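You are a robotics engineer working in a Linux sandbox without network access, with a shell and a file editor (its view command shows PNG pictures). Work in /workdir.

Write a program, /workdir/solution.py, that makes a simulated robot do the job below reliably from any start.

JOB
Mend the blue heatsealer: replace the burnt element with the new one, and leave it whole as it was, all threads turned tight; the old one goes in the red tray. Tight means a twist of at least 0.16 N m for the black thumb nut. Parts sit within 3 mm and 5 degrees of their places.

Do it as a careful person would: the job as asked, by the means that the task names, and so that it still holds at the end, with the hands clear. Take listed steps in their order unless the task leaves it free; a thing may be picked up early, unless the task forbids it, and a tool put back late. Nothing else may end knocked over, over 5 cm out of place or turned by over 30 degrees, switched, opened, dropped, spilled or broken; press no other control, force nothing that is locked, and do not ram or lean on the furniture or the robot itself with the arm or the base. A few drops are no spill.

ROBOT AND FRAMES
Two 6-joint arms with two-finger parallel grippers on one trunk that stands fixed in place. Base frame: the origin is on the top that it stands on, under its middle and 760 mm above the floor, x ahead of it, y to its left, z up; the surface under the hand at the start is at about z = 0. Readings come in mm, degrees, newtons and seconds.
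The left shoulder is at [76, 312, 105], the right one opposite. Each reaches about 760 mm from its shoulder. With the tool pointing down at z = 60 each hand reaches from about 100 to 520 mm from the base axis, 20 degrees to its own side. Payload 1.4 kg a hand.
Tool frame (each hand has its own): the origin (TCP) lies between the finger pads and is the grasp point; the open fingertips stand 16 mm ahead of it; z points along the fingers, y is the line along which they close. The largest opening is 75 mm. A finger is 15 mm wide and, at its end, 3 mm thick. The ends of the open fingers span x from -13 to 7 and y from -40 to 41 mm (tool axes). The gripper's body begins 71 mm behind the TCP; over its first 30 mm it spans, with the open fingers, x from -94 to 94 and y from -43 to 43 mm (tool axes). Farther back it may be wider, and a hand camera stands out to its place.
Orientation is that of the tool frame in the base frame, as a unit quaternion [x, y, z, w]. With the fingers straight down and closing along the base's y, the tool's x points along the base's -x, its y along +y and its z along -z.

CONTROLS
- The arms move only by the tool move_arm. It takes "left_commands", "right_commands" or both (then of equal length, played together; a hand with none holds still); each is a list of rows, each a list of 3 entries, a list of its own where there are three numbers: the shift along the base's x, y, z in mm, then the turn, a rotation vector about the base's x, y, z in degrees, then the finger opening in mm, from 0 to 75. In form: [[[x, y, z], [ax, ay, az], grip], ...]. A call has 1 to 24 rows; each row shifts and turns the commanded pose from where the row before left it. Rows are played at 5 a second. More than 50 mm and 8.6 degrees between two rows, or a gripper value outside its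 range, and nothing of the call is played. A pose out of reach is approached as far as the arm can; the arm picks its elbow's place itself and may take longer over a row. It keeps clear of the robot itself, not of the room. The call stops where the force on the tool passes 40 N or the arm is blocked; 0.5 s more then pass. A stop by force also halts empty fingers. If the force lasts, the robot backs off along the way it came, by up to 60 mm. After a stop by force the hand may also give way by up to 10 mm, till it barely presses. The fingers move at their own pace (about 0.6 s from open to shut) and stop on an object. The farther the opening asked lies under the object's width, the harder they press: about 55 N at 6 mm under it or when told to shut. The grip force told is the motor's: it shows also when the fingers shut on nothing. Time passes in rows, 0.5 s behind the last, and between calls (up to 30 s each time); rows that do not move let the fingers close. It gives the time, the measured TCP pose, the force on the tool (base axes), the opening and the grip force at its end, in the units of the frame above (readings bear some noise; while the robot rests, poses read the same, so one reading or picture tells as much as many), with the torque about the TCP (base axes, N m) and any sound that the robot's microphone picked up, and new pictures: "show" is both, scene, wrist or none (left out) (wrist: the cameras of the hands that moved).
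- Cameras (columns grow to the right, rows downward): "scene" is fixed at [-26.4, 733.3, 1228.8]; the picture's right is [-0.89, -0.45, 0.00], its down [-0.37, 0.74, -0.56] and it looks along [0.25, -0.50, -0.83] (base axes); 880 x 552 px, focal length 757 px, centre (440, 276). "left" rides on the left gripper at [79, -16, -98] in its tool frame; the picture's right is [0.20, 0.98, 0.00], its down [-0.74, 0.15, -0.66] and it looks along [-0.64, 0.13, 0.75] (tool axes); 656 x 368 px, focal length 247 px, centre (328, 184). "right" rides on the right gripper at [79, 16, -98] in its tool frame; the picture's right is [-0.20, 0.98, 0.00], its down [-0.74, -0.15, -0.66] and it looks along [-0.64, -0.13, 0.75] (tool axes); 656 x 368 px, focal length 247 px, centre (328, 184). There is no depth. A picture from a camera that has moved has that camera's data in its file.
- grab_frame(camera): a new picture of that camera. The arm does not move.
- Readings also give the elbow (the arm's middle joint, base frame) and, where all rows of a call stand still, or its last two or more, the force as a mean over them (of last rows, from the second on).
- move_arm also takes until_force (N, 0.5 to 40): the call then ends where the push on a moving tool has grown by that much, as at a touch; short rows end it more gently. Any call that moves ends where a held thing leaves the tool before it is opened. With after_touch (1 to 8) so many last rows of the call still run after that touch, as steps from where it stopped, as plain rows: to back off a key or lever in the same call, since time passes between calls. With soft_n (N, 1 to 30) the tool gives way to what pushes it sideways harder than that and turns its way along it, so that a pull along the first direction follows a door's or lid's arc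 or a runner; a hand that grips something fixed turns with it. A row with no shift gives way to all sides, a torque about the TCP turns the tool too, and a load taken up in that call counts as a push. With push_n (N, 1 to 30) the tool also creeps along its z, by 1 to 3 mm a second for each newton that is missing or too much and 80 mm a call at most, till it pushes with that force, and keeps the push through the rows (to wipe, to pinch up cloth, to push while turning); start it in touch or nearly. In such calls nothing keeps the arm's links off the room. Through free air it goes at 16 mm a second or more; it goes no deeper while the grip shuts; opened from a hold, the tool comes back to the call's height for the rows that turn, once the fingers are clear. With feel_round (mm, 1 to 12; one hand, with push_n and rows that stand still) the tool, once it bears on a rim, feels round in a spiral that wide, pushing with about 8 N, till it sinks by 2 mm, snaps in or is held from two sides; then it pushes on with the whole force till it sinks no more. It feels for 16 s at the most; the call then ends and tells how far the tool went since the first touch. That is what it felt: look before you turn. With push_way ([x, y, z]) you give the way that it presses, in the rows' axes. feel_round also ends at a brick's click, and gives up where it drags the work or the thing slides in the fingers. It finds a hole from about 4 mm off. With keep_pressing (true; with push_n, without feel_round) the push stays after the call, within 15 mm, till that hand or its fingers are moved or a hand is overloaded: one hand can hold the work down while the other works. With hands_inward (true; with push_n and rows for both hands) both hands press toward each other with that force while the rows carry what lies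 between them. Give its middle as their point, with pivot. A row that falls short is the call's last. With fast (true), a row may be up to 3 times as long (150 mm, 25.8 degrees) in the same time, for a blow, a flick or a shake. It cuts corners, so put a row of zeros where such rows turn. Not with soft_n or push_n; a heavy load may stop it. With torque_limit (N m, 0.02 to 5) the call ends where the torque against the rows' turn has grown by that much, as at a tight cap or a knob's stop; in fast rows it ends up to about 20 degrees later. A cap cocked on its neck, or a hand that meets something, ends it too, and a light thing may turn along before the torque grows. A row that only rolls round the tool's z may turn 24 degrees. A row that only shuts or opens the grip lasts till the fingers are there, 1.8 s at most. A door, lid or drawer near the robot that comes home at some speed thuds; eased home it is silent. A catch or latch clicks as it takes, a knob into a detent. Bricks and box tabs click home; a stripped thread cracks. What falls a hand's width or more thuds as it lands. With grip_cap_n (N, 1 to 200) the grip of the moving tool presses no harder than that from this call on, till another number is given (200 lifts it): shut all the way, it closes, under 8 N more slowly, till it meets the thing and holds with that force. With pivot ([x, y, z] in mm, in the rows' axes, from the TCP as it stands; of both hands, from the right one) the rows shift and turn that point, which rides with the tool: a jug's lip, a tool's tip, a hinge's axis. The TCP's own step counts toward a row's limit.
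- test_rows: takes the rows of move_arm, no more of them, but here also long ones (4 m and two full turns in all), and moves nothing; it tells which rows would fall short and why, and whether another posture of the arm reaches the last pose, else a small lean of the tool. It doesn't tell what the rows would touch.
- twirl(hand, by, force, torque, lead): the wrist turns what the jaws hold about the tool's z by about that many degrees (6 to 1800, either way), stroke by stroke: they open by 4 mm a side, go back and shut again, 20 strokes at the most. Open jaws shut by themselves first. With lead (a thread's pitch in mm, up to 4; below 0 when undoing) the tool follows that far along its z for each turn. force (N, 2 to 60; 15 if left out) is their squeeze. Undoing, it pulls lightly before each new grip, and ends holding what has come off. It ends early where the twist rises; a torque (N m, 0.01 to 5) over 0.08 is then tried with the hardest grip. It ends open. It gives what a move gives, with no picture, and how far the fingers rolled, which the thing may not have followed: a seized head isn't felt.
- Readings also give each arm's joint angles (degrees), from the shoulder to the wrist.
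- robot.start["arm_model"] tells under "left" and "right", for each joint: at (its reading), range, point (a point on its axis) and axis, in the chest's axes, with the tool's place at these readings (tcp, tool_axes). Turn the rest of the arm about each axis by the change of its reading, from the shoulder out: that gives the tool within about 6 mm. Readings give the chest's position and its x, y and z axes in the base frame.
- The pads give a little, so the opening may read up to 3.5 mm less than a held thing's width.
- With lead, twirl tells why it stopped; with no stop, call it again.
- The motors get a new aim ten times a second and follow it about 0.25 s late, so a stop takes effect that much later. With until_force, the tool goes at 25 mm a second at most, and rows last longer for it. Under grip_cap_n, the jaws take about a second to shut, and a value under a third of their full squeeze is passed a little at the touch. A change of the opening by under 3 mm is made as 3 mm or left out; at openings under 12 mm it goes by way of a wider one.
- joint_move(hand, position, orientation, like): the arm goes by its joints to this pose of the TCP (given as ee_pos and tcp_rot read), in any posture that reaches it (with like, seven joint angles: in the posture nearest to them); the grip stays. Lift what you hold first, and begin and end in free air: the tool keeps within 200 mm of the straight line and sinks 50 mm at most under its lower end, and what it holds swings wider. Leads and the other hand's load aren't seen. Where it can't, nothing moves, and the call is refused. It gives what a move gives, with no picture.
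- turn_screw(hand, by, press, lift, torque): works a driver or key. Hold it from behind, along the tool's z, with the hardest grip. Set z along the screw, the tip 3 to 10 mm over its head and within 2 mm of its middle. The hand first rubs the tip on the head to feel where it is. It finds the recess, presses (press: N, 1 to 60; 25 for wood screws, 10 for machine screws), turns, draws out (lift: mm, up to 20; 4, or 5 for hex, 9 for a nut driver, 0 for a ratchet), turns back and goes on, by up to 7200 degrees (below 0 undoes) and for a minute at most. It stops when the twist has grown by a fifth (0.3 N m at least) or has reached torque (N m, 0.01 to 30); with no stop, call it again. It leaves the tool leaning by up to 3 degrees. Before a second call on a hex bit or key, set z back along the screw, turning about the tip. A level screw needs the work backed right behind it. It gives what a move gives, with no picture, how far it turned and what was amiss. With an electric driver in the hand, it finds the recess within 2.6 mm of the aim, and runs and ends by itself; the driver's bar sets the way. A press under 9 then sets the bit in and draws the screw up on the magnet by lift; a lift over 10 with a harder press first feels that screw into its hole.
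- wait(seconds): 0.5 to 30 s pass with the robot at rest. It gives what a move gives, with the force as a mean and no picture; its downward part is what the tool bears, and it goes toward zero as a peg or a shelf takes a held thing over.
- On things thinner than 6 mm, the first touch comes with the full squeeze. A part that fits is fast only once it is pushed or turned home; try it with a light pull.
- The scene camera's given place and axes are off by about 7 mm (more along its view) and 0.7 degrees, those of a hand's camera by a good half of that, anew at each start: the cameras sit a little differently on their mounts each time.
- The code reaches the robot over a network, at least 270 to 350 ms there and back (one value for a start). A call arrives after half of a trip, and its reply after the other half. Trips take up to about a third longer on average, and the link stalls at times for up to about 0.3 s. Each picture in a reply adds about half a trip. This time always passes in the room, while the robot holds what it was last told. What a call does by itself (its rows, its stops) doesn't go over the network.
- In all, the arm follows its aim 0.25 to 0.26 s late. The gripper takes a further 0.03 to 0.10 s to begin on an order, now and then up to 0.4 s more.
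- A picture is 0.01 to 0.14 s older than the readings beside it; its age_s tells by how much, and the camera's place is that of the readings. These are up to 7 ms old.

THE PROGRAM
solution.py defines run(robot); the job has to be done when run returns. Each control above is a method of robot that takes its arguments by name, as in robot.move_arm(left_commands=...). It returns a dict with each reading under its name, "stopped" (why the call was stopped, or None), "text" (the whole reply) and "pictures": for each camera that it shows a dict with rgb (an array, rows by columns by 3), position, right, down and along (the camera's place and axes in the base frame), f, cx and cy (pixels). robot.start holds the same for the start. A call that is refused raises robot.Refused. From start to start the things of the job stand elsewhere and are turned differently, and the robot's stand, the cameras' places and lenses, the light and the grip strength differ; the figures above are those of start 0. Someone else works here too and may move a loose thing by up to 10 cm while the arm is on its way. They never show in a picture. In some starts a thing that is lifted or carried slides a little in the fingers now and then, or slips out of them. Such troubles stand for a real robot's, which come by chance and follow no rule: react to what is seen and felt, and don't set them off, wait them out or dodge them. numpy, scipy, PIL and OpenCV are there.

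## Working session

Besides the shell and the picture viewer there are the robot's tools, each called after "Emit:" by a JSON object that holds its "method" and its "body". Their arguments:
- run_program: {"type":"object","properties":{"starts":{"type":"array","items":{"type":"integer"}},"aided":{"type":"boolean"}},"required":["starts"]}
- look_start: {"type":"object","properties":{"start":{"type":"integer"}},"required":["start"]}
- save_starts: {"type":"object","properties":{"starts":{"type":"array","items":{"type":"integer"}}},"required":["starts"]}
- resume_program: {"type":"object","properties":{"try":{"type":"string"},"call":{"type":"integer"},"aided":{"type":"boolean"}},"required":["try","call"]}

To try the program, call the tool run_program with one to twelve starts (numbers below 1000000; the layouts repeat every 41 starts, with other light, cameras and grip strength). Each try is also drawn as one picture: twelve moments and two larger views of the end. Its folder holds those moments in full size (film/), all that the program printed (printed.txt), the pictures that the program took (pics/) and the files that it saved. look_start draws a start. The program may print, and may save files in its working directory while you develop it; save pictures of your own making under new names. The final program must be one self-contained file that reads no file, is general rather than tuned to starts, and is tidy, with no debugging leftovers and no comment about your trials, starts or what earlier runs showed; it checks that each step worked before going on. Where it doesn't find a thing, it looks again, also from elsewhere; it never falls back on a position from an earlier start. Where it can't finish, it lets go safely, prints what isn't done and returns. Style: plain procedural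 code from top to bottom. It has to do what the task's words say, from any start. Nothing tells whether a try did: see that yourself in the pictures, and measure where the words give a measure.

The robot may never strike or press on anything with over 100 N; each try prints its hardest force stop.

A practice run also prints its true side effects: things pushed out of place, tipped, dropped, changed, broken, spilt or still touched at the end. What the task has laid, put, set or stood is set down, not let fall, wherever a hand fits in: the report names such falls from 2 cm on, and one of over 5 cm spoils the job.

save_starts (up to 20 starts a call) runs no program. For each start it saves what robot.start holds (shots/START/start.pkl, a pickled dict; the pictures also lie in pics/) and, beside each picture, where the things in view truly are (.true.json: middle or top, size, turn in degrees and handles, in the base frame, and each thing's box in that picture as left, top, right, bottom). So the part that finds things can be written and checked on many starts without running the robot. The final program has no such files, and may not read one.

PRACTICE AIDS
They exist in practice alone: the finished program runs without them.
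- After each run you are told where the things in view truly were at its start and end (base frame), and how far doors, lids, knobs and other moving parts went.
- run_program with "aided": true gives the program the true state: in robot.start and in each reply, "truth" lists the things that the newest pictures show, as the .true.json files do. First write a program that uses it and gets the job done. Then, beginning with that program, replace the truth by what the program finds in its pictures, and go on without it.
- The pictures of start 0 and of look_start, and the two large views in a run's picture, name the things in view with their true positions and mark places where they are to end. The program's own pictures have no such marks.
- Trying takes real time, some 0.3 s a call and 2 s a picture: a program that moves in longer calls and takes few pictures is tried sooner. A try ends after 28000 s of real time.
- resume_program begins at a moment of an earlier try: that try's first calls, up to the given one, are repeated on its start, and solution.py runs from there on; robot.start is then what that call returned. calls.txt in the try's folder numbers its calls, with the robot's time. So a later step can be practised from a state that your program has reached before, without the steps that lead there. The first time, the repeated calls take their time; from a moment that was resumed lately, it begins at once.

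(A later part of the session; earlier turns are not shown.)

```bash
cd /workdir; cat src/e_plan.py src/e_see.py
```

```text
# ---------------------------------------------------------------- keeping clear

RAISED_ARM = pose((169.6, 0, 72), rot(-EY * 58))
SEALER_BULK = [(np.eye(4), solid) for solid in (
    box(164, 40, 0, DECK, 31.5), box(20, 31, 0, 102, 174), box(11, 6, 19, 42, -78, 46), box(2, 2, 0, 72, PIN_X),
    box(2, 2, 0, 72, -PIN_X), box(3, 3, 0, 78, STUD_X), box(3, 3, 0, 78, -STUD_X))]
SEALER_BULK += [(RAISED_ARM, solid) for solid in (
    box(151, 19, -12, 12, 151), box(93, 6, 0, 23, 179), box(45, 26, -31, -12, 272))]
LEAFLET = pose((0, -85, 0), rot(EX * 30)), box(280, 100, 0, 320, 20, -100)
TABLE_RAIL = np.eye(4), box(200, 600, 0, 30, -705)
ROBOT_BULK = [box(125, 60, 0, 1500, -65)] + [solid for s in (-1, 1) for solid in (
    box(62, 62, 0, 150, 70, s * 300), box(50, 100, 0, 40, 60, s * 300))]
FINGER_BALLS = 20


def room_at(points, skip=()):
    """The distance from each point to the nearest known thing, but for those named in skip."""
    poses = world["poses"]
    bulk = [(np.eye(4), solid) for solid in ROBOT_BULK] + [(T, solid) for name, T, solid in world["fixtures"] if name not in skip]
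    for name in all_but(*skip):
        form = SHAPES[name]
        if name == "sealer":
            bulk += [(poses[name] @ T, solid) for T, solid in SEALER_BULK + [TABLE_RAIL] + [LEAFLET] * ("leaflet" not in skip)]
        else:
            bulk += [(poses[name], solid) for solid in (form["solids"] if name == "tray" else [("box", form["low"], form["high"])])]
    room = points[..., 2] + 1000 * ("table" in skip)
    rows = points.reshape(-1, 3).T.astype(np.float32)
    for T, (_, low, high) in bulk:
        T = inv(T @ pose((low + high) / 2)).astype(np.float32)
        beyond = np.abs(T[:3, :3] @ rows + T[:3, 3:]) - np.float32((high - low) / 2)[:, None]
        distance = np.sqrt((np.maximum(beyond, 0) ** 2).sum(0)) + np.minimum(beyond.max(0), 0)
        room = np.minimum(room, distance.reshape(room.shape))
    return room


def hand_balls(hand, opening):
    """Balls (x, y, z, radius) in the tool frame that cover the gripper and its camera."""
    half = opening / 2
    balls = [(x, s * (half + y), z, r) for s in (-1, 1) for x, y, z, r in
             ((0, 2, 9, 7), (-1, 2, -9, 9), (-16, 1, -12, 9), (-2, 5, -28, 11), (-25, 3, -29, 12), (-2, 11, -45, 12),
              (-36, 7, -46, 16), (-5, 12, -62, 16), (-42, 12, -64, 17), (-78, 12, -66, 16))]
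    balls += [(x, y, -85, 17) for x in (-80, -44, -8) for y in (-29, 0, 29)]
    balls += [(-44, 0, z, 31) for z in (-115, -145, -175)] + [(25, 8, -100, 10), (55, 13, -103, 10), (86, 17, -106, 19)]
    return np.array(balls, float) * (1, 1 if hand == "right" else -1, 1, 1)


def arm_balls(arm, Q, opening):
    """Centres and radii of balls that cover the arm from its fingers back, for each row of joints in Q."""
    weights = sum((seen["basis"][:, :12].T @ seen["weight"] for seen in arm["seen"]), np.zeros(12))
    T, links = twist(weights[6:] * FOOT_ERROR, arm["foot"]) @ pose(arm["chest"]), []
    for axis, point, turns in zip(arm["axes"], arm["points"], (Q + JOINT_ERROR * weights[:6] - arm["zero"]).T):
        step = np.tile(np.eye(4), (len(Q), 1, 1))
        step[:, :3, :3] = Rotation.from_rotvec(np.outer(turns, axis), degrees=True).as_matrix()
        step[:, :3, 3] = point - step[:, :3, :3] @ point
        T = T @ step
        links.append(T)
    _, shoulder, elbow, wrist, motor, roll = arm["points"]
    bend = elbow + 60 * rot(-76 * arm["axes"][2]) @ unit(wrist - elbow)
    outward = arm["axes"][4] * np.sign((motor - roll) @ arm["axes"][4])
    hand = hand_balls(arm["hand"], opening)
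    covers = ((5, apply(arm["tool"], hand[:, :3]), hand[:, 3]),
              (3, [motor, motor + 35 * outward], [34, 34]),
              (2, np.linspace(bend, wrist, 8), [42] + [33] * 6 + [42]),
              (1, np.linspace(shoulder, elbow, 4)[2:], [36, 50]))
    centres = [np.einsum("mij,nj->mni", links[link][:, :3], np.c_[points, np.ones(len(points))]) for link, points, _ in covers]
    return np.concatenate(centres, 1).astype(np.float32), np.concatenate([radii for _, _, radii in covers])


def clearances(arm, Q, opening=None, skip=()):
    """For each row of joints, the room between each ball of the arm and the nearest obstacle."""
    centres, radii = arm_balls(arm, Q, opening or arm["opening"])
    other = world["arms"]["left" if arm["hand"] == "right" else "right"]
    far, sizes = arm_balls(other, other["q"][None], other["opening"])
    room = (cdist(centres.reshape(-1, 3), far[0]) - sizes).min(1).reshape(len(Q), -1) + 1000 * ("other arm" in skip)
    return np.minimum(room, room_at(centres, [arm["held"], *skip])) - radii


def usable(arm, tools, opening, skip=(), least=(-2, 6)):
    """Whether the hand can take these poses, with the least room at its fingers and elsewhere."""
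    stops = []
    for T in tools:
        stops.append(joints_for(arm, T, 3))
        if stops[-1] is None or any(np.abs(stops[-1] - q).max() < 4 for q in arm["barred"]):
            return False
    room = clearances(arm, np.array(stops), opening, skip)
    return room[:, :FINGER_BALLS].min() > least[0] and room[:, FINGER_BALLS:].min() > least[1]


def path_costs(arm, knots, count):
    """Cost and least room of paths through joint knots: short and roomy is cheap."""
    share = (np.arange(count)[:, None] + 0.5) / count
    ways = np.diff(knots, axis=1)
    room = clearances(arm, (knots[:, :-1, None] + ways[:, :, None] * share).reshape(-1, 6))
    room = room.reshape(*ways.shape[:2], count, -1)
    lengths = np.linalg.norm(ways * (6, 6, 5, 3, 3, 2), axis=2)
    crowding = np.exp(-np.maximum(room, -30) / 7).sum(3).mean(2)
    return (lengths * (1 + 15 * crowding) + 0.002 * lengths ** 2).sum(1), room.min((1, 2, 3))


def plan(arm, goal):
    """Joint stops that lead to the goal with room to spare."""
    straight = np.linspace(arm["q"], goal, 5)
    ends = clearances(arm, straight[[0, -1]]).min()
    if path_costs(arm, straight[None], 16)[1][0] >= min(ends - 1, 30):
        return [goal]
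    rng, found = np.random.default_rng(0), []
    for attempt in range(6):
        best = straight[None]
        for scatter in np.geomspace(18 + 4 * attempt, 1.5, 12):
            knots = best[rng.integers(len(best), size=100)]
            shifts = rng.normal(size=(100, 3, 6)) * 0.6 + rng.normal(size=(100, 1, 6)) * 0.8
            knots[:, 1:-1] += scatter * shifts * (1, 1, 1, 1, 0.5, 2) * (rng.random((100, 1, 6)) < 0.6)
            knots[:, 1:-1] = np.clip(knots[:, 1:-1], arm["range"][:, 0] + 3, arm["range"][:, 1] - 3)
            knots[:, 1:-1, 4] = np.clip(knots[:, 1:-1, 4], 50, 130)
            knots = np.r_[best, knots]
            best = knots[np.argsort(path_costs(arm, knots, 7)[0])[:6]]
        cost, room = path_costs(arm, best[:1], 40)
        if room[0] >= min(ends - 2, 12):
            found.append((cost[0], best[0]))
            if len(found) == 2 or room[0] >= min(ends - 1, 25):
                break
    if not found:
        raise Trouble("the %s arm finds no free way" % arm["hand"])
    return list(min(found, key=lambda one: one[0])[1][1:])


def travel(arm, T, **options):
    drive(arm, plan(arm, reach(arm, T)), **options)


def level_way(arm, start, goal, detour):
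    """The length and the poses, all at height zero, of a way for the held part."""
    ends = []
    for T in (start, goal):
        tool = T @ inv(arm["hold"])
        heading = wrap(yaw_of(tool) + 180 - bearing(arm, tool[:3, 3])) + bearing(arm, tool[:3, 3])
        ends.append(np.r_[T[:2, 3], heading, rotvec(hand_pose(ORIGIN, heading)[:3, :3].T @ tool[:3, :3])])
    way, track = ends[1] - ends[0], []
    length = np.linalg.norm(way[:2]) + np.linalg.norm(detour) + 1.5 * np.linalg.norm(way[2:])
    for share in np.linspace(0, 1, int(length / 11) + 3):
        x, y, heading, *lean = ends[0] + share * way
        place = np.r_[(x, y) + np.sin(np.pi * share) * detour, 0]
        track.append(hand_pose(place, heading) @ pose(ORIGIN, rot(lean) @ arm["hold"][:3, :3]))
    return length, np.array(track)


def low_way(arm, start, goal, detour):
    """Cost and poses of a way for the held part that runs as low as the things under it allow."""
    name, (length, track) = arm["held"], level_way(arm, start, goal, detour)
    hand, skin = hand_balls(arm["hand"], arm["opening"]), SHAPES[name]["skin"]
    points, radii = np.r_[skin, apply(inv(arm["hold"]), hand[:, :3])], np.r_[np.zeros(len(skin)), hand[:, 3]]
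    heights = np.arange(0, 141, 4.0)
    spots = points @ track[:, :3, :3].transpose(0, 2, 1) + track[:, None, :3, 3]
    room = (room_at(spots[:, None] + heights[:, None, None] * EZ, [name]) - radii).min(2)
    room[0, heights < start[2, 3]] = room[-1, heights < goal[2, 3]] = -99
    lifts = np.pad((room >= np.minimum(11, room.max(1) - 0.5)[:, None]).argmax(1), 1, "edge")
    lifts = np.max([lifts[:-2], lifts[1:-1], lifts[2:]], 0)
    tight = np.maximum(11 - room[np.arange(len(lifts)), lifts], 0)
    cost = length + 0.15 * heights[lifts].sum() + 10 * (tight ** 2).sum() + 5000 * (tight.max() > 8)
    return cost, [raised(T, height) for T, height in zip(track, heights[lifts])]


def carry(arm, goal):
    """Carry the held part to a little above the goal."""
    start, grip = true_pose(arm) @ arm["hold"], inv(arm["hold"])
    detours = [np.zeros(2)] + [size * rot(EZ * angle)[:2, 0] for size in (45, 100) for angle in range(0, 360, 60)]
    for cost, way in sorted((low_way(arm, start, goal, detour) for detour in detours), key=lambda one: one[0]):
        stops = [joints_for(arm, T @ grip) for T in way]
        stops = [q for q in stops[:2] if q is not None] + stops[2:]
        if cost < 5000 and all(q is not None for q in stops) and clearances(arm, np.array(stops)).min() > 2:
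            return drive(arm, stops, pace=16)
    raise Trouble("there is no free way for the %s" % arm["held"])


# ---------------------------------------------------------------- seeing the things
# world["poses"] holds the things whose poses are known, world["near"] where each was last, and
# world["fitted"] the parts that sit on the sealer.

def note(name, T):
    world["poses"][name] = world["near"][name] = T


def forget(name):
    world["poses"].pop(name, None)
    if name in world["fitted"]:
        world["fitted"].remove(name)


def items(names):
    return [(SHAPES[name], world["poses"][name]) for name in names]


def all_but(*names):
    return [name for name in world["poses"] if name not in names]


def seat_of(name):
    return world["poses"]["sealer"] @ SEATS[name]


def underside(name, up):
    """In a part whose direction up points upward: the pose of the middle of the side that it lies on."""
    half = (SHAPES[name]["high"] - SHAPES[name]["low"]) / 2
    R = rot(EX * 90 * np.round(np.arctan2(-up[1], up[2]) * 2 / np.pi) * (name not in NUTS))
    return pose(EZ * half[2], R) @ pose(-EZ * (np.abs(R[:, 2]) @ half))


def place_sealer(T):
    """Note the sealer, standing level, with what is fitted to it."""
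    T = flat(*T[:2, 3], 0, yaw_of(T))
    move = T @ inv(world["poses"].get("sealer", np.eye(4)))
    for name in world["fitted"]:
        note(name, move @ world["poses"].get(name, SEATS[name]))
    note("sealer", T)


def search_sealer(view, near, reach):
    """The sealer's pose as this view has it, or None."""
    parts = [(SHAPES[name], SEATS.get(name, np.eye(4))) for name in ["sealer"] + world["fitted"]]
    edges = np.concatenate([np.c_[apply(T, form["edges"][:, :3]), form["edges"][:, 3:]] for form, T in parts])
    whole, hits = dict(SHAPES["sealer"], edges=edges, covers=parts), []
    guesses = scatter(view, near, reach, [0], (0, 180))
    for T in search(view, whole, guesses, np.array([1.5, 1, 0.5, 0.2, 0.15, 0.5])):
        found = fit(view, [(form, T @ at) for form, at in parts], T[:3, 3], [8, 8, 8, 2.5, 2.5, 2.5], tries=2)
        if found["share"] > 0.68 and found["count"] > 200:
            hits.append((found["score"], found["move"] @ T))
    return max(hits, key=lambda hit: hit[0])[1] if hits else None


def match_sealer(view, tool, spread):
    shown = ["sealer"] + world["fitted"]
    return fit(view, items(shown), tool[:3, 3], spread, items(all_but(*shown)), 1 + int(spread[:3].max() / 3))


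def sight_sealer(arm, view):
    """Correct the arm's error, and the view, by the sealer. Tells whether it was seen."""
    tool, sealer = true_pose(arm), world["poses"]["sealer"]
    spread = np.minimum(1.2 * doubt(arm) + np.repeat([1.0, 0.3], 3), np.repeat([12, 3], 3))
    found = match_sealer(view, tool, spread)
    least = 50 if arm["seen"] else 200
    if found["share"] < 0.68 and in_picture(view, apply(sealer, grid((-100, 0, 100), [0], [DECK]))).sum() > 1:
        seen = search_sealer(view, sealer[:3, 3], 130)
        if seen is None:
            return False
        if len(arm["seen"]) > 3 and np.linalg.norm(gap(seen, sealer)[:2]) > 8:
            place_sealer(seen)
        else:
            tool = sealer @ inv(seen) @ tool
        found = match_sealer(dict(view, pose=tool @ arm["mount"]), tool, np.minimum(spread, np.repeat([3, 1], 3)))
    if found["share"] < 0.68 or found["count"] < least:
        return False
    learn(arm, inv(found["move"]) @ tool, found["cov"])
    view["pose"] = true_pose(arm) @ arm["mount"]
    return True


def sight_held(arm, view):
    """Measure how the held part lies in the fingers. A swivel too small to be sure of is left out."""
    name, tool = arm["held"], true_pose(arm)
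    T, pads, others = tool @ arm["hold"], apply(inv(arm["hold"]), 12 * EZ), items(all_but(name))
    found = fit_part(view, name, T, [8, 1.2, 5, 1.5, 8, 0.6], others, pads, 3)
    if abs(found["twist"][4]) < (5 if name in NUTS else 2 if "element" in name else 0.7):
        found = fit_part(view, name, T, [6, 1.2, 4, 1.5, 0.05, 0.6], others, pads, 3)
    if found["share"] > 0.6:
        arm["hold"] = inv(tool) @ found["pose"]
    note(name, tool @ arm["hold"])


def sight(arm):
    view = look(arm)
    view["sealer"] = sight_sealer(arm, view)
    if arm["held"]:
        sight_held(arm, view)
    return view


def marks_at(name, T):
    """The marks of a part at pose T. A toppled element has those of its body on the face that is up."""
    form = SHAPES[name]
    if "element" not in name or tilt_of(T) < 60:
        return {tint: apply(T, marks) for tint, marks in form["marks"].items()}
    side = underside(name, T[2, :3])
    top = T @ side @ pose(EZ * (np.abs(side[:3, 2]) @ (form["high"] - form["low"])))
    return {tint: apply(top, marks * EX) for tint, marks in form["marks"].items() if tint != "dark"}


def seen_tints(view, name, T):
    """For each tint of the part, how well those of its marks that nothing hides have it."""
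    values = {}
    for tint, points in marks_at(name, T).items():
        seen = in_picture(view, points) & ~hidden(points + 3 * EZ, view["pose"][:3, 3], items(all_but(name)))
        values[tint] = np.r_[0, tint_maps(view)[tint][pixels_of(view, apply(inv(view["pose"]), points[seen]))]]
    return values


def convincing(view, name, found, share, count):
    return (found["share"] > share and found["count"] > (20 if name in NUTS else count)
            and np.mean([values.mean() for values in seen_tints(view, name, found["pose"]).values()]) > 0.15)


def check_part(view, name, wide=1.0):
    """Measure a part near where it should be. Tells whether it is there."""
    spread = np.array([3, 3, 1.5, 1.5, 1.5, 1] if name in NUTS else [3, 3, 1.5, 1.5, 1, 1.5]) * wide
    found = fit_part(view, name, world["poses"][name], spread, items(all_but(name)), tries=2)
    there = convincing(view, name, found, 0.62 if name in NUTS else 0.72, 40)
    if there:
        note(name, found["pose"])
    return there


def striped(view, T):
    """Whether a ribbon runs along the upper face of an element at pose T; its underside is plain."""
    points = apply(T, grid(range(-76, 77, 4), (-4, 0, 4), [7.4])).reshape(3, -1, 3)
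    u = project(view, points[:, in_picture(view, points).all(0)]).astype(np.float32)
    if u.shape[1] < 8:
        return True
    a, b, c = cv2.remap(view["image"], u[..., 0], u[..., 1], cv2.INTER_LINEAR).mean(2)
    return np.percentile(np.maximum(np.minimum(a, c) - b, b - np.maximum(a, c)) / b, 80) > 0.045


def tell_side(view, name):
    """See in a close view which side of a fallen long part is up."""
    T, finds = world["poses"][name], []
    for up in [EZ, -EZ] + [np.copysign(EY, T[2, 1])] * ("element" in name):
        side = underside(name, up)
        spread = np.kron(np.eye(2), np.abs(side[:3, :3])) @ (4, 4, 1.5, 1.5, 1, 1.5)
        found = fit_part(view, name, T @ underside(name, T[2, :3]) @ inv(side), spread, items(all_but(name)), tries=2)
        finds.append((found["score"] + 0.03 * abs(up[2]), found["pose"]))
    T = max(finds, key=lambda one: one[0])[1]
    if "element" in name and abs(T[2, 2]) > 0.7:
        T = T @ underside(name, T[2, :3])
        T = T if striped(view, T) else T @ underside(name, -EZ)
    note(name, T)


def toppled(name, guesses):
    """The level guesses, put at random on a side, upside down, or aslant on top of something."""
    rng, count = np.random.default_rng(0), len(guesses)
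    half = (SHAPES[name]["high"] - SHAPES[name]["low"]) / 2
    roll = rng.choice([0, 0, 180] + [42, 90, 90] * (name in NUTS) + [90] * ("element" in name), count)
    pitch = rng.uniform(0, 35, count) * (rng.random(count) < 0.5) * rng.random(count) * (roll == 0)
    x, y, _ = apply(inv(world["poses"]["sealer"]), guesses[:, :3, 3]).T
    ground = DECK * ((np.abs(y) < 42) & (np.abs(x - 25) < 160)) + rng.uniform(0, 20, count) * (rng.random(count) < 0.6)
    lie = np.tile(np.eye(4), (count, 1, 1))
    lie[:, :3, :3] = Rotation.from_euler("xy", np.c_[roll, pitch], degrees=True).as_matrix()
    lie[:, 2, 3] = ground * (roll == 0) + np.abs(lie[:, 2, :3]) @ half - guesses[:, 2, 3]
    return guesses @ lie @ pose(-EZ * half[2])


def like_a_nut(view, name, T):
    """Whether there is something black and colourless at pose T, other than the dial or the second nut."""
    eye, tints = view["pose"][:3, 3], seen_tints(view, name, T)
    others = [apply(world["poses"][other], 8 * EZ) for other in all_but(name) if other in NUTS]
    beside = np.cross([apply(world["poses"]["sealer"], DIAL), *others] - eye, unit(apply(T, 8 * EZ) - eye))
    return (np.percentile(tints["black"], 80) > 0.4 and np.percentile(tints["plain"], 65) > 0.8
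            and np.linalg.norm(beside, axis=1).min() > 12 and (tilt_of(T) < 35 or T[2, 3] < 25))


def plausible(name, T):
    """Whether the part could rest there: on something, not in it, and not where it was sought in vain."""
    place = T[:3, 3]
    twins = [world["poses"][other][:3, 3] for other in all_but(name) if other.split()[-1] == name.split()[-1]]
    tried = [spot for sought, spot in world["refuted"] if sought == name and np.linalg.norm(spot - place) < 15]
    room = room_at(apply(T, SHAPES[name]["skin"]), [name, "leaflet"]).min()
    middle = room_at(apply(T, EZ[None] * SHAPES[name]["high"][2] / 2), [name, "leaflet"] + list(SEATS))[0]
    resting = -9 < room < 9 or name == "new element" and abs(room - REST_TOP) < 5
    return (resting and middle > -4 and len(tried) < 2 and all(np.linalg.norm((twin - place)[:2]) > 15 for twin in twins)
            and min(np.linalg.norm(place - arm["foot"]) for arm in world["arms"].values()) < 640)


def search_tray(view, guesses):
    """Lay the tray's outline over the red in the view. Tells whether the two agree."""
    red, last, rng = tint_maps(view)["red"], world["near"]["tray"], np.random.default_rng(0)

    def covered(T, swell=1.0):
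        corners = project(view, apply(T, TRAY_HULL * swell)).round().astype(np.int32)
        values = red[cv2.fillConvexPoly(np.zeros(red.shape, np.uint8), cv2.convexHull(corners), 1) > 0]
        return np.array([values.sum(), np.count_nonzero(values)])

    def worth(T):
        return covered(T)[0] * (1 - 0.001 * min(np.linalg.norm((T - last)[:3, 3]), 50))

    best = [last, *guesses[np.argsort(-tint_scores(view, SHAPES["tray"], guesses))[:100]]]
    for size in np.geomspace(30, 0.5, 12):
        best = sorted(best, key=worth, reverse=True)[:8]
        best += [T @ flat(*rng.normal(size=4) * size * (1, 0.3, 0, 0.25)) for T in best for _ in range(10)]
    inside = covered(best[0])
    around = covered(best[0], (1.2, 1.5, 1)) - inside
    there = inside[0] > max(0.5 * inside[1], 2000) and around[0] < -0.7 * around[1]
    if there:
        note("tray", best[0])
    return there


def candidates(view, name, guesses):
    """Rough poses of the part in the view, each with the spread of its fit."""
    form, fallen, rough = SHAPES[name], name in world["fallen"], []
    for up in [EZ] + [-EZ] * (fallen and name not in NUTS) + [EY] * (fallen and "element" in name):
        side = underside(name, up)
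        axes = np.kron(np.eye(2), np.abs(side[:3, :3]))
        lying = search(view, form, guesses @ inv(side), axes @ (1.5, 1, 0.1, 0.05, 0.03, 0.6))
        rough += [(T, axes @ (5, 4, 0.7, 0.5, 0.3, 3)) for T in lying]
    if fallen:
        pitch = 2 if name in NUTS else 0.5
        for some in [guesses] + [scatter(view, T[:3, 3], 16, [0])[:6000] for T in lying[:2] if name in NUTS]:
            tipped = search(view, form, toppled(name, some), np.array([1.5, 1, 0.7, 1.5, pitch, 0.6]))
            rough += [(T, np.array([5, 4, 5, 6, 2 + 2 * pitch, 3])) for T in tipped]
    return rough


def search_part(view, name, radius, centre=None):
    """Search the view for a thing around the centre, or where it was last. Tells whether it was found."""
    heights = [0, REST_TOP] if name == "new element" else [0, TRAY_FLOOR] if name == "burnt element" else [0]
    guesses = scatter(view, world["near"][name][:3, 3] if centre is None else centre, radius, heights)
    if name == "tray":
        return len(guesses) > 200 and search_tray(view, guesses)
    hits = []
    for T, spread in candidates(view, name, guesses):
        found = fit_part(view, name, T, spread, items(all_but(name)), tries=2)
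        T = found["pose"]
        if convincing(view, name, found, 0.72, 60) and plausible(name, T) and (name not in NUTS or like_a_nut(view, name, T)):
            hits.append((found["score"] + 0.05 * (spread.min() < 1) + 0.1 * np.log(found["count"]), T))
    if hits:
        note(name, max(hits, key=lambda hit: hit[0])[1])
    return bool(hits)


def refute(name):
    world["refuted"].append((name, world["poses"][name][:3, 3]))
    forget(name)


def keep_track(view):
    """Follow the loose things in view that someone has moved."""
    for name in all_but("sealer", *world["fitted"], *[arm["held"] for arm in world["arms"].values()]):
        T = world["poses"][name]
        close = np.linalg.norm((T - view["pose"])[:3, 3]) < 400
        if close and in_picture(view, apply(T, SHAPES[name]["skin"])).mean() > 0.6:
            if name == "tray" or fit_part(view, name, T, [3, 3, 2, 1, 1, 1.5], items(all_but(name)))["share"] < 0.45:
                search_part(view, name, 130)
```

```bash
cd /workdir; cat src/f_handle.py
```

```text
# ---------------------------------------------------------------- finding, taking and setting down

HOVER, GAPE, PINCH, PAD_HEIGHT = 35.0, 16.0, 12.0, 5.0
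PITCHES = (10, 22, -5, 32, -20, -35, 45)
PARKING = {"frame": (95, 168), "cover": (40, 100), "burnt element": (-170, 95), "new element": (-170, 95),
           "end nut": (-190, 10), "hinge nut": (185, 95)}


def go_to_see(arm, point, turn=0):
    """Bring the camera to where it sees the point from afar. Tells whether it could."""
    for swerve, pitch, far in product((0, 20, -20), (20, 32, 8, -5), (280, 230, 340)):
        T = hand_pose(ORIGIN, bearing(arm, point) + turn + swerve, pitch)
        T[:3, 3] = point - apply(T @ arm["mount"], far * unit(np.array([0, -0.38, 1])))
        if usable(arm, [T], 75, least=(40, 35)):
            travel(arm, T, grip=arm["grip"] if arm["held"] else 75)
            return True
    return False


def look_again(arm, name, turn):
    """Whether views from other sides bear out a find."""
    for other in sorted((turn - 40, turn + 40), key=abs):
        first = world["poses"][name]
        if go_to_see(arm, first[:3, 3], other) and search_part(sight(arm), name, 50, first[:3, 3]):
            if np.linalg.norm((world["poses"][name] - first)[:3, 3]) < (15 if name in NUTS else 25):
                return True
    refute(name)
    return False


def find(arm, name):
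    """Look for a thing where it was last, from several sides, and then all over the table."""
    near = world["near"][name][:3, 3] * (1, 1, 0)
    spots = sorted(grid((220, 340, 460), range(-420, 421, 120), [0]), key=lambda spot: np.linalg.norm(spot - near))
    for count, (point, turn) in enumerate([(near, turn) for turn in (0, 50, -50)] + [(spot, 0) for spot in spots]):
        if count > 2 and name in SEATS:
            world["fallen"].add(name)
        if go_to_see(arm, point, turn) and search_part(sight(arm), name, 200, point) and look_again(arm, name, turn):
            return
    raise Trouble("the %s is nowhere to be seen" % name)


def resting_pose(name):
    T = world["poses"][name]
    side = underside(name, T[2, :3])
    return level(T @ side) @ inv(side) if tilt_of(T @ side) < (12 if name in NUTS else 2.5) else T


def width_of(name, grip):
    """The part's width between the fingers."""
    if name in NUTS or tilt_of(grip) > 120:
        return GRIPS[name][0]
    return np.abs(grip[:3, 1].round()) @ (SHAPES[name]["high"] - SHAPES[name]["low"])


def nut_grips(arm, T):
    """For a toppled nut, those grips come first that need the least lean to set it upright."""
    if 20 < tilt_of(T) < 160:
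        headings = np.degrees(np.arctan2(T[1, 2], T[0, 2])) + np.array([0, 180])
    else:
        headings = bearing(arm, T[:3, 3]) + sorted(range(-100, 101, 20), key=abs)
    choices = []
    for roll, pitch, heading in product((0, 12, -12, 24, -24), PITCHES, headings):
        x, y, _ = rot(EZ * heading)[:, 1] @ T[:3, :3]
        turn = flat(0, 0, 0, np.degrees(np.arctan2(-x, y)))
        pads = flat(*apply(T @ turn, (1.5, 0, 11.5)) + 0.2 * abs(roll) * EZ, heading) @ pose(ORIGIN, rot(EX * roll))
        choices.append((turn, inv(T @ turn) @ pads @ hand_pose(ORIGIN, 0, pitch) @ pose(-12 * EZ)))
    return choices if tilt_of(T) < 20 else sorted(choices, key=lambda one: one[1][2, 2] + 2 * abs(one[1][2, 1]))


def grip_choices(arm, name):
    """Pairs of a turn that leaves the part looking the same and the tool's pose on it, the best first."""
    width, height, along = GRIPS[name]
    T = resting_pose(name)
    if name in NUTS:
        return nut_grips(arm, T)
    ahead, roll = bearing(arm, T[:3, 3]) - yaw_of(T), np.degrees(8 / (width + GAPE))
    leans = [np.eye(4)] + [twist(np.array([0, 0, 3.3, s * roll, 0, 0]), PAD_HEIGHT * EZ) for s in (-1, 1)]
    turns = [flat(0, 0, 0, turn) for turn in sorted((0, 180), key=lambda turn: abs(wrap(turn - ahead)))]
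    return [(turn, underside(name, (T @ turn)[2, :3]) @ lean @ hand_pose((x, 0, height), 0, pitch))
            for places in ((along, -25), (0, -60, 30))
            for lean, x, pitch, turn in product(leans, places, (20, 10, 30, 0), turns)]


def squared(grip):
    """The grip once the shutting fingers have rolled the part square to themselves."""
    roll = wrap(np.degrees(np.arctan2(grip[2, 1], grip[1, 1])), 90)
    return twist(np.r_[ORIGIN, -roll * EX], PAD_HEIGHT * EZ) @ grip


def can_grip(arm, name, T, grip):
    tool = T @ grip
    skip = [name] + ["rest"] * (name == "new element") + ["frame"] * bool(name in NUTS and tool[2, 3] > DECK)
    return usable(arm, [tool, raised(tool, HOVER)], width_of(name, grip) + GAPE, skip)


def in_sight(arm, name, tool):
    """Whether the camera sees the part past the sealer while the hand hovers over this grip."""
    form, eye = SHAPES[name], (raised(tool, HOVER) @ arm["mount"])[:3, 3]
    top = form["skin"][form["skin"][:, 2] == form["high"][2]]
    return hidden(apply(world["poses"][name], top), eye, items(["sealer"])).mean() < 0.25


def can_fit(arm, name, seat, grip):
    return tilt_of(grip) > 143 and can_grip(arm, name, seat, grip)


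def choose_grip(arm, name, goal):
    """The tool's pose on the part; if it can be, one that also serves at the goal."""
    T, choices = resting_pose(name), []
    for turn, grip in grip_choices(arm, name):
        if in_sight(arm, name, T @ turn @ grip) and can_grip(arm, name, T @ turn, grip):
            serves = goal is None or can_fit(arm, name, goal, squared(grip))
            choices.insert(0 if serves else len(choices), (turn, grip))
            if serves:
                break
    if not choices:
        refute(name)
        raise Trouble("the %s hand cannot get at the %s" % (arm["hand"], name))
    turn, grip = choices[0]
    note(name, world["poses"][name] @ turn)
    return grip


def confirm(view, name):
    """Measure the part in a close view; where it is gone, search the view for it."""
    if check_part(view, name) or check_part(view, name, 3):
        return True
    refute(name)
    search_part(view, name, 130)
    return False


def approach(arm, name, goal=None):
    """Bring the open hand over the part and measure it. Gives the tool's pose on the part."""
    for _ in range(6):
        if name not in world["poses"]:
            find(arm, name)
        grip = choose_grip(arm, name, goal)
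        before = resting_pose(name)
        travel(arm, raised(before @ grip, HOVER), grip=width_of(name, grip) + GAPE)
        view = sight(arm)
        if name in world["fallen"] and name not in NUTS:
            tell_side(view, name)
        if confirm(view, name) and np.abs(gap(resting_pose(name), before)).max() < 5:
            world["refuted"].clear()
            return grip
    raise Trouble("the %s cannot be made out" % name)


def take(arm, name, grip):
    """Take the part that the hand hovers over, and lift it a little."""
    width = width_of(name, grip)
    go(arm, raised(resting_pose(name) @ grip, 13))
    if not confirm(sight(arm), name):
        raise Trouble("the %s is not where it was" % name)
    T = resting_pose(name)
    base = T @ underside(name, T[2, :3])
    on_table = tilt_of(base) < 1 and base[2, 3] < 9 and free_round(name, T) > 6
    tool = raised(T, -max(base[2, 3], 0) * on_table) @ grip
    go(arm, raised(tool, 1), pace=5)
    settle(arm, tool, 0.8, 0.9, apply(inv(grip), [[-60, 0, 0], [60, 0, 0]] if name not in NUTS else [ORIGIN]), 10)
    set_grip(arm, max(width - PINCH, 0))
    if not width - 4 < arm["opening"] < width + 3:
        raise Trouble("the fingers missed the %s" % name)
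    hold(arm, name, inv(squared(grip)))
    go(arm, raised(tool, 21 if seated(name) else 8), pace=4, free=False)
    sight(arm)


def hold(arm, name, lie):
    if name in world["fitted"]:
        world["fitted"].remove(name)
    world["fallen"].discard(name)
    arm.update(held=name, hold=lie, width=width_of(name, inv(lie)))


def rolled(tool):
    return abs(tool[2, 1]) > 0.55


def release(arm):
    """Open the fingers, rise, and see that the part lies where it was let go. A rolled hand backs out sideways."""
    name, arm["held"] = arm["held"], None
    if tilt_of(world["poses"][name]) > 8:
        world["fallen"].add(name)
    tool = true_pose(arm)
    set_grip(arm, arm["width"] + GAPE / (1 + rolled(tool)))
    if rolled(tool):
        go(arm, pose(2 * EZ - 55 * tool[2, 1] * tool[:3, 1] * (1, 1, 0)) @ tool, pace=6, free=False)
    rise(arm, HOVER)
    if not confirm(sight(arm), name):
        raise Trouble("the %s did not stay where it was put" % name)


def free_round(name, T):
    return room_at(apply(T, SHAPES[name]["skin"]), [name, "table"]).min()


def landing(arm):
    """The held part, as upright as the hand can lean it, where it or a fingertip meets a ground at height zero."""
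    name, grip = arm["held"], inv(arm["hold"])
    R = underside(name, -grip[:3, 2])[:3, :3].T
    x, _, z = R @ grip[:3, 2]
    pitch = np.degrees(np.arctan2(x, -z))
    R = rot(EY * (pitch - np.clip(pitch, min(PITCHES), max(PITCHES)))) @ R
    if name == "new element":
        R = rot(EX * 48 * np.round(R[1, 2])) @ R
    tips = apply(grip, [(x, s * (arm["width"] / 2 + 3), z) for x, z in ((-6, 13), (5, 15)) for s in (-1, 1)])
    return pose(-EZ * (np.r_[SHAPES[name]["skin"], tips] @ R[2]).min(), R)


def can_let_go(arm, goal, skip=(), least=6):
    tools = [raised(goal, up) @ inv(arm["hold"]) for up in (0, HOVER)]
    return usable(arm, tools, arm["width"] + GAPE, skip, (-10 if rolled(tools[0]) else -2, least))


def parking_place(arm, last=None):
    """A free place on the table for the held part, roomy if it can be; the last one if that will do."""
    name, sealer, lie = arm["held"], world["poses"]["sealer"], landing(arm)
    if last is not None and free_round(name, last) > 7 and can_let_go(arm, raised(last, 2)):
        x, y, _ = (last @ inv(arm["hold"]))[:3, 1]
        return flat(*last[:2, 3], 0, np.degrees(np.arctan2(-x, y))) @ lie
    for room, far, step, swerves in ((20, 300, 10, [0]), (10, 480, 5, [0, 15, -15])):
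        for shift in sorted(grid(range(-far, 301, 15), range(-90, 151, step), [0]), key=np.linalg.norm):
            T = sealer @ flat(*PARKING[name] + shift[:2])
            ahead = bearing(arm, T[:3, 3]) - yaw_of(T) + np.array([0, -30, 30, -60, 60])
            turns = ahead if name in NUTS else swerves + [-90] * bool(T[1, 3] < arm["foot"][1])
            for goal in (T @ flat(0, 0, 0, turn) @ lie for turn in turns):
                if free_round(name, goal) > room and can_let_go(arm, goal, least=1 + room / 2):
                    if not upside_down(name, goal) or turning_plan(name, goal, 4):
                        return goal
    raise Trouble("there is no free place for the %s" % name)


def place_in_tray(arm, _=None):
    for x, turn in product((0, 12, -12), (0, 180)):
        goal = world["poses"]["tray"] @ flat(x, 0, TRAY_FLOOR, turn) @ landing(arm)
        if can_let_go(arm, goal, ["leaflet"]):
            return goal
    raise Trouble("the tray is out of reach")


def set_down(arm, choose_place):
    """Carry the held part to its place, see that the place is still there and free, and set it down."""
    goal = choose_place(arm)
    for _ in range(4):
        carry(arm, goal)
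        view = sight(arm)
        if choose_place is place_in_tray and not search_part(view, "tray", 150):
            forget("tray")
            raise Trouble("the tray is not where it was")
        keep_track(view)
        last, goal = goal, choose_place(arm, goal)
        if np.abs(gap(goal, last)).max() < 8:
            go(arm, raised(goal, 4) @ inv(arm["hold"]), pace=6)
            go(arm, raised(goal, -3) @ inv(arm["hold"]), pace=3, free=False)
            return release(arm)
    raise Trouble("the place for the %s keeps changing" % arm["held"])


# ---------------------------------------------------------------- turning a long part over
# The hand grips the far end and swings the part until it hangs past the vertical. Then it comes
# down backward, so that the free end drags on the table and the part swivels in the fingers.

TURN_STUB, TURN_PAST, TURN_DRAG = 11.0, 108.0, 0.8
TURN_ANGLES = np.r_[0:TURN_PAST:12, TURN_PAST:181:6]


def upside_down(name, T):
    return name not in NUTS and tilt_of(T) > 135


def turning_places(name, back):
    """The pads' places, along the part and above the table, at each of its angles; it ends so far back."""
    far = SHAPES[name]["high"][0] - TURN_STUB
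    length, late = 2 * far + TURN_STUB, np.maximum(TURN_ANGLES, TURN_PAST)
    along = length * (1 + np.cos(np.radians(late))) + TURN_DRAG * (180 - late) - far - back
    along += (far - along[0]) * np.maximum(1 - TURN_ANGLES / TURN_PAST, 0)
    heights = length * np.sin(np.radians(TURN_ANGLES)) + np.interp(TURN_ANGLES, (0, 12, 80, TURN_PAST), (8, 17, 14, 8))
    return np.c_[along, 0 * along, heights]


def turning_plan(name, T, spare=0):
    """The arm and its tool's poses that turn over the part at pose T, and where that ends. None without room."""
    for arm, turn, back in product(world["arms"].values(), (0, 180), (0, 28, 56)):
        base = level(T @ underside(name, -EZ)) @ flat(0, 0, 0, turn)
        room = min(free_round(name, base @ flat(x - back, 0)) for x in (0, 55))
        if room < 5 + spare or abs(wrap(yaw_of(base) - bearing(arm, T[:3, 3]))) > 110:
            continue
        for first in (-20, -16, -25, -12, -30, -7):
            top = first + TURN_PAST
            pitches = np.interp(TURN_ANGLES, (0, TURN_PAST, 120, 168), (first, top, top, 25))
            tools = [base @ hand_pose(place, 0, pitch) @ pose(-8.5 * EZ)
                     for place, pitch in zip(turning_places(name, back), pitches)]
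            checked = [raised(tools[0], HOVER), tools[10], raised(tools[-1], HOVER)] + tools
            if usable(arm, checked, width_of(name, np.eye(4)) + GAPE, [name, "other arm"], (-3, 8 + spare)):
                return arm, tools, base @ flat(-back, 0)
    return None


def swivel(arm, tools):
    """Go through the poses of a turn, with a light grip from where the free end is on the table."""
    down = np.searchsorted(TURN_ANGLES, 121)
    go(arm, *tools[1:down], pace=8, free=False)
    try:
        send(arm, [arm["command"]] * 3, grip_cap_n=10)
        go(arm, *tools[down:], pace=8, free=False)
    finally:
        send(arm, [arm["command"]], arm["grip"], grip_cap_n=200)


def turn_over(name):
    """Turn a part that lies upside down on the table right side up. Tells whether that was done."""
    T = resting_pose(name)
    found = upside_down(name, T) and tilt_of(T) > 177 and T[2, 3] < 18 and turning_plan(name, T)
    if not found:
        return False
    arm, tools, base = found
    grip = inv(T) @ tools[0]
    employ(arm)
    travel(arm, raised(tools[0], HOVER), grip=width_of(name, grip) + GAPE)
    sight(arm)
    take(arm, name, grip)
    swivel(arm, tools)
    arm["hold"] = inv(tools[-1]) @ base
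    note(name, base)
    world["fallen"].add(name)
    release(arm)
    return True


# ---------------------------------------------------------------- fitting a part
# A long part goes on with its near end first. For each part: how far its ends are from its middle,
# the height over its seat at which it meets its pins or studs, and the height at which it rests.

ENTRIES = {"new element": (PIN_X, 12.0, 0.0), "burnt element": (PIN_X, 12.0, 0.0), "cover": (84.0, 7.5, 0.0),
           "frame": (STUD_X, 15.5, 0.0), "end nut": (1.0, 12.5, 4.8), "hinge nut": (1.0, 12.5, 4.8)}
TRIALS = ((0, 0), (0, 0), (0, 0.9), (0, -0.9), (1, 0), (-1, 0), (0, 1.8), (0, -1.8))


def ends_off(name, T):
    """How far the near and the far end of a part at pose T are from their seats."""
    ends = np.outer((-1, 1), EX) * ENTRIES[name][0]
    local = apply(inv(seat_of(name)) @ T, ends)
    return local[np.argsort(local[:, 0])] - ends


def seated(name):
    """Whether the part is at its seat; a nut may be anywhere up its stud."""
    T = world["poses"][name]
    off = np.abs(ends_off(name, T))
    if name in NUTS:
        return np.linalg.norm(off.mean(0)[:2]) < 3 and off[:, 2].mean() < 8 and tilt_of(T) < 12
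    return off[:, :2].max() < 2.3 and off[:, 2].max() < 2 and tilt_of(T) < 4


def over_seat(name, seat, near, far):
    """The pose with the part's ends at these offsets from their seats."""
    near, far = np.array(near, float), np.array(far, float)
    slope = np.degrees((far - near) / (2 * ENTRIES[name][0])) * (name not in NUTS)
    return seat @ pose((near + far) / 2, rot((0, -slope[2], slope[1])))


def creep(arm, T, within, rounds):
    """Bring the held part to pose T, minding its ends."""
    ends = apply(arm["hold"], np.outer((-1, 1), EX) * ENTRIES[arm["held"]][0])
    return settle(arm, T @ inv(arm["hold"]), within, 0.9, ends, rounds)


def sink(arm, seat, start, end):
    """Lower the held part's ends from one pair of heights to another. Where one catches, lift it and try beside."""
    name, drift = arm["held"], np.zeros(3)
    entering = 0 if start[0] > end[0] else 1

    def off():
        return ends_off(name, true_pose(arm) @ arm["hold"])

    def target(heights):
        return over_seat(name, seat, aim * (entering == 0) + EZ * heights[0], aim + EZ * heights[1])

    for count, shift in enumerate(TRIALS):
        aim = np.append(shift, 0) - drift
        if count:
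            creep(arm, target(np.add(start, 0.5)), 0.5, 10)
        for heights in np.linspace(start, end, 2 + int(np.subtract(start, end).max() / 2.5))[1:]:
            creep(arm, target(heights), 0.9, 3)
        sight(arm)
        if (off()[:, 2] < np.add(end, (2.2, 5))).all():
            return True
        landed = off() - ends_off(name, target(end))
        drift = (drift + np.clip(landed[entering], -1.5, 1.5) * (1, 1, 0)) / 2
    return False


def ease_in(arm, seat):
    """Put the held part on its pins or studs and lower it until it rests."""
    name = arm["held"]
    _, entry, bottom = ENTRIES[name]
    lean = 0 if name in NUTS else 7
    stages = [(entry + 1.5, entry + 1.5 + lean), (entry - 5.5, entry - 5.5 + lean), (entry - 5.5, entry - 5.5), (bottom, bottom)]
    for _ in range(2):
        go(arm, over_seat(name, seat, EZ * (entry + 6), EZ * (entry + 6 + lean)) @ inv(arm["hold"]), pace=5, free=False)
        for within in (1.0, 0.45):
            sight(arm)
            creep(arm, over_seat(name, seat, EZ * stages[0][0], EZ * stages[0][1]), within, 14)
        if all(sink(arm, seat, start, end) for start, end in zip(stages, stages[1:]) if start != end):
            return
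    raise Trouble("the %s does not go on" % name)
```

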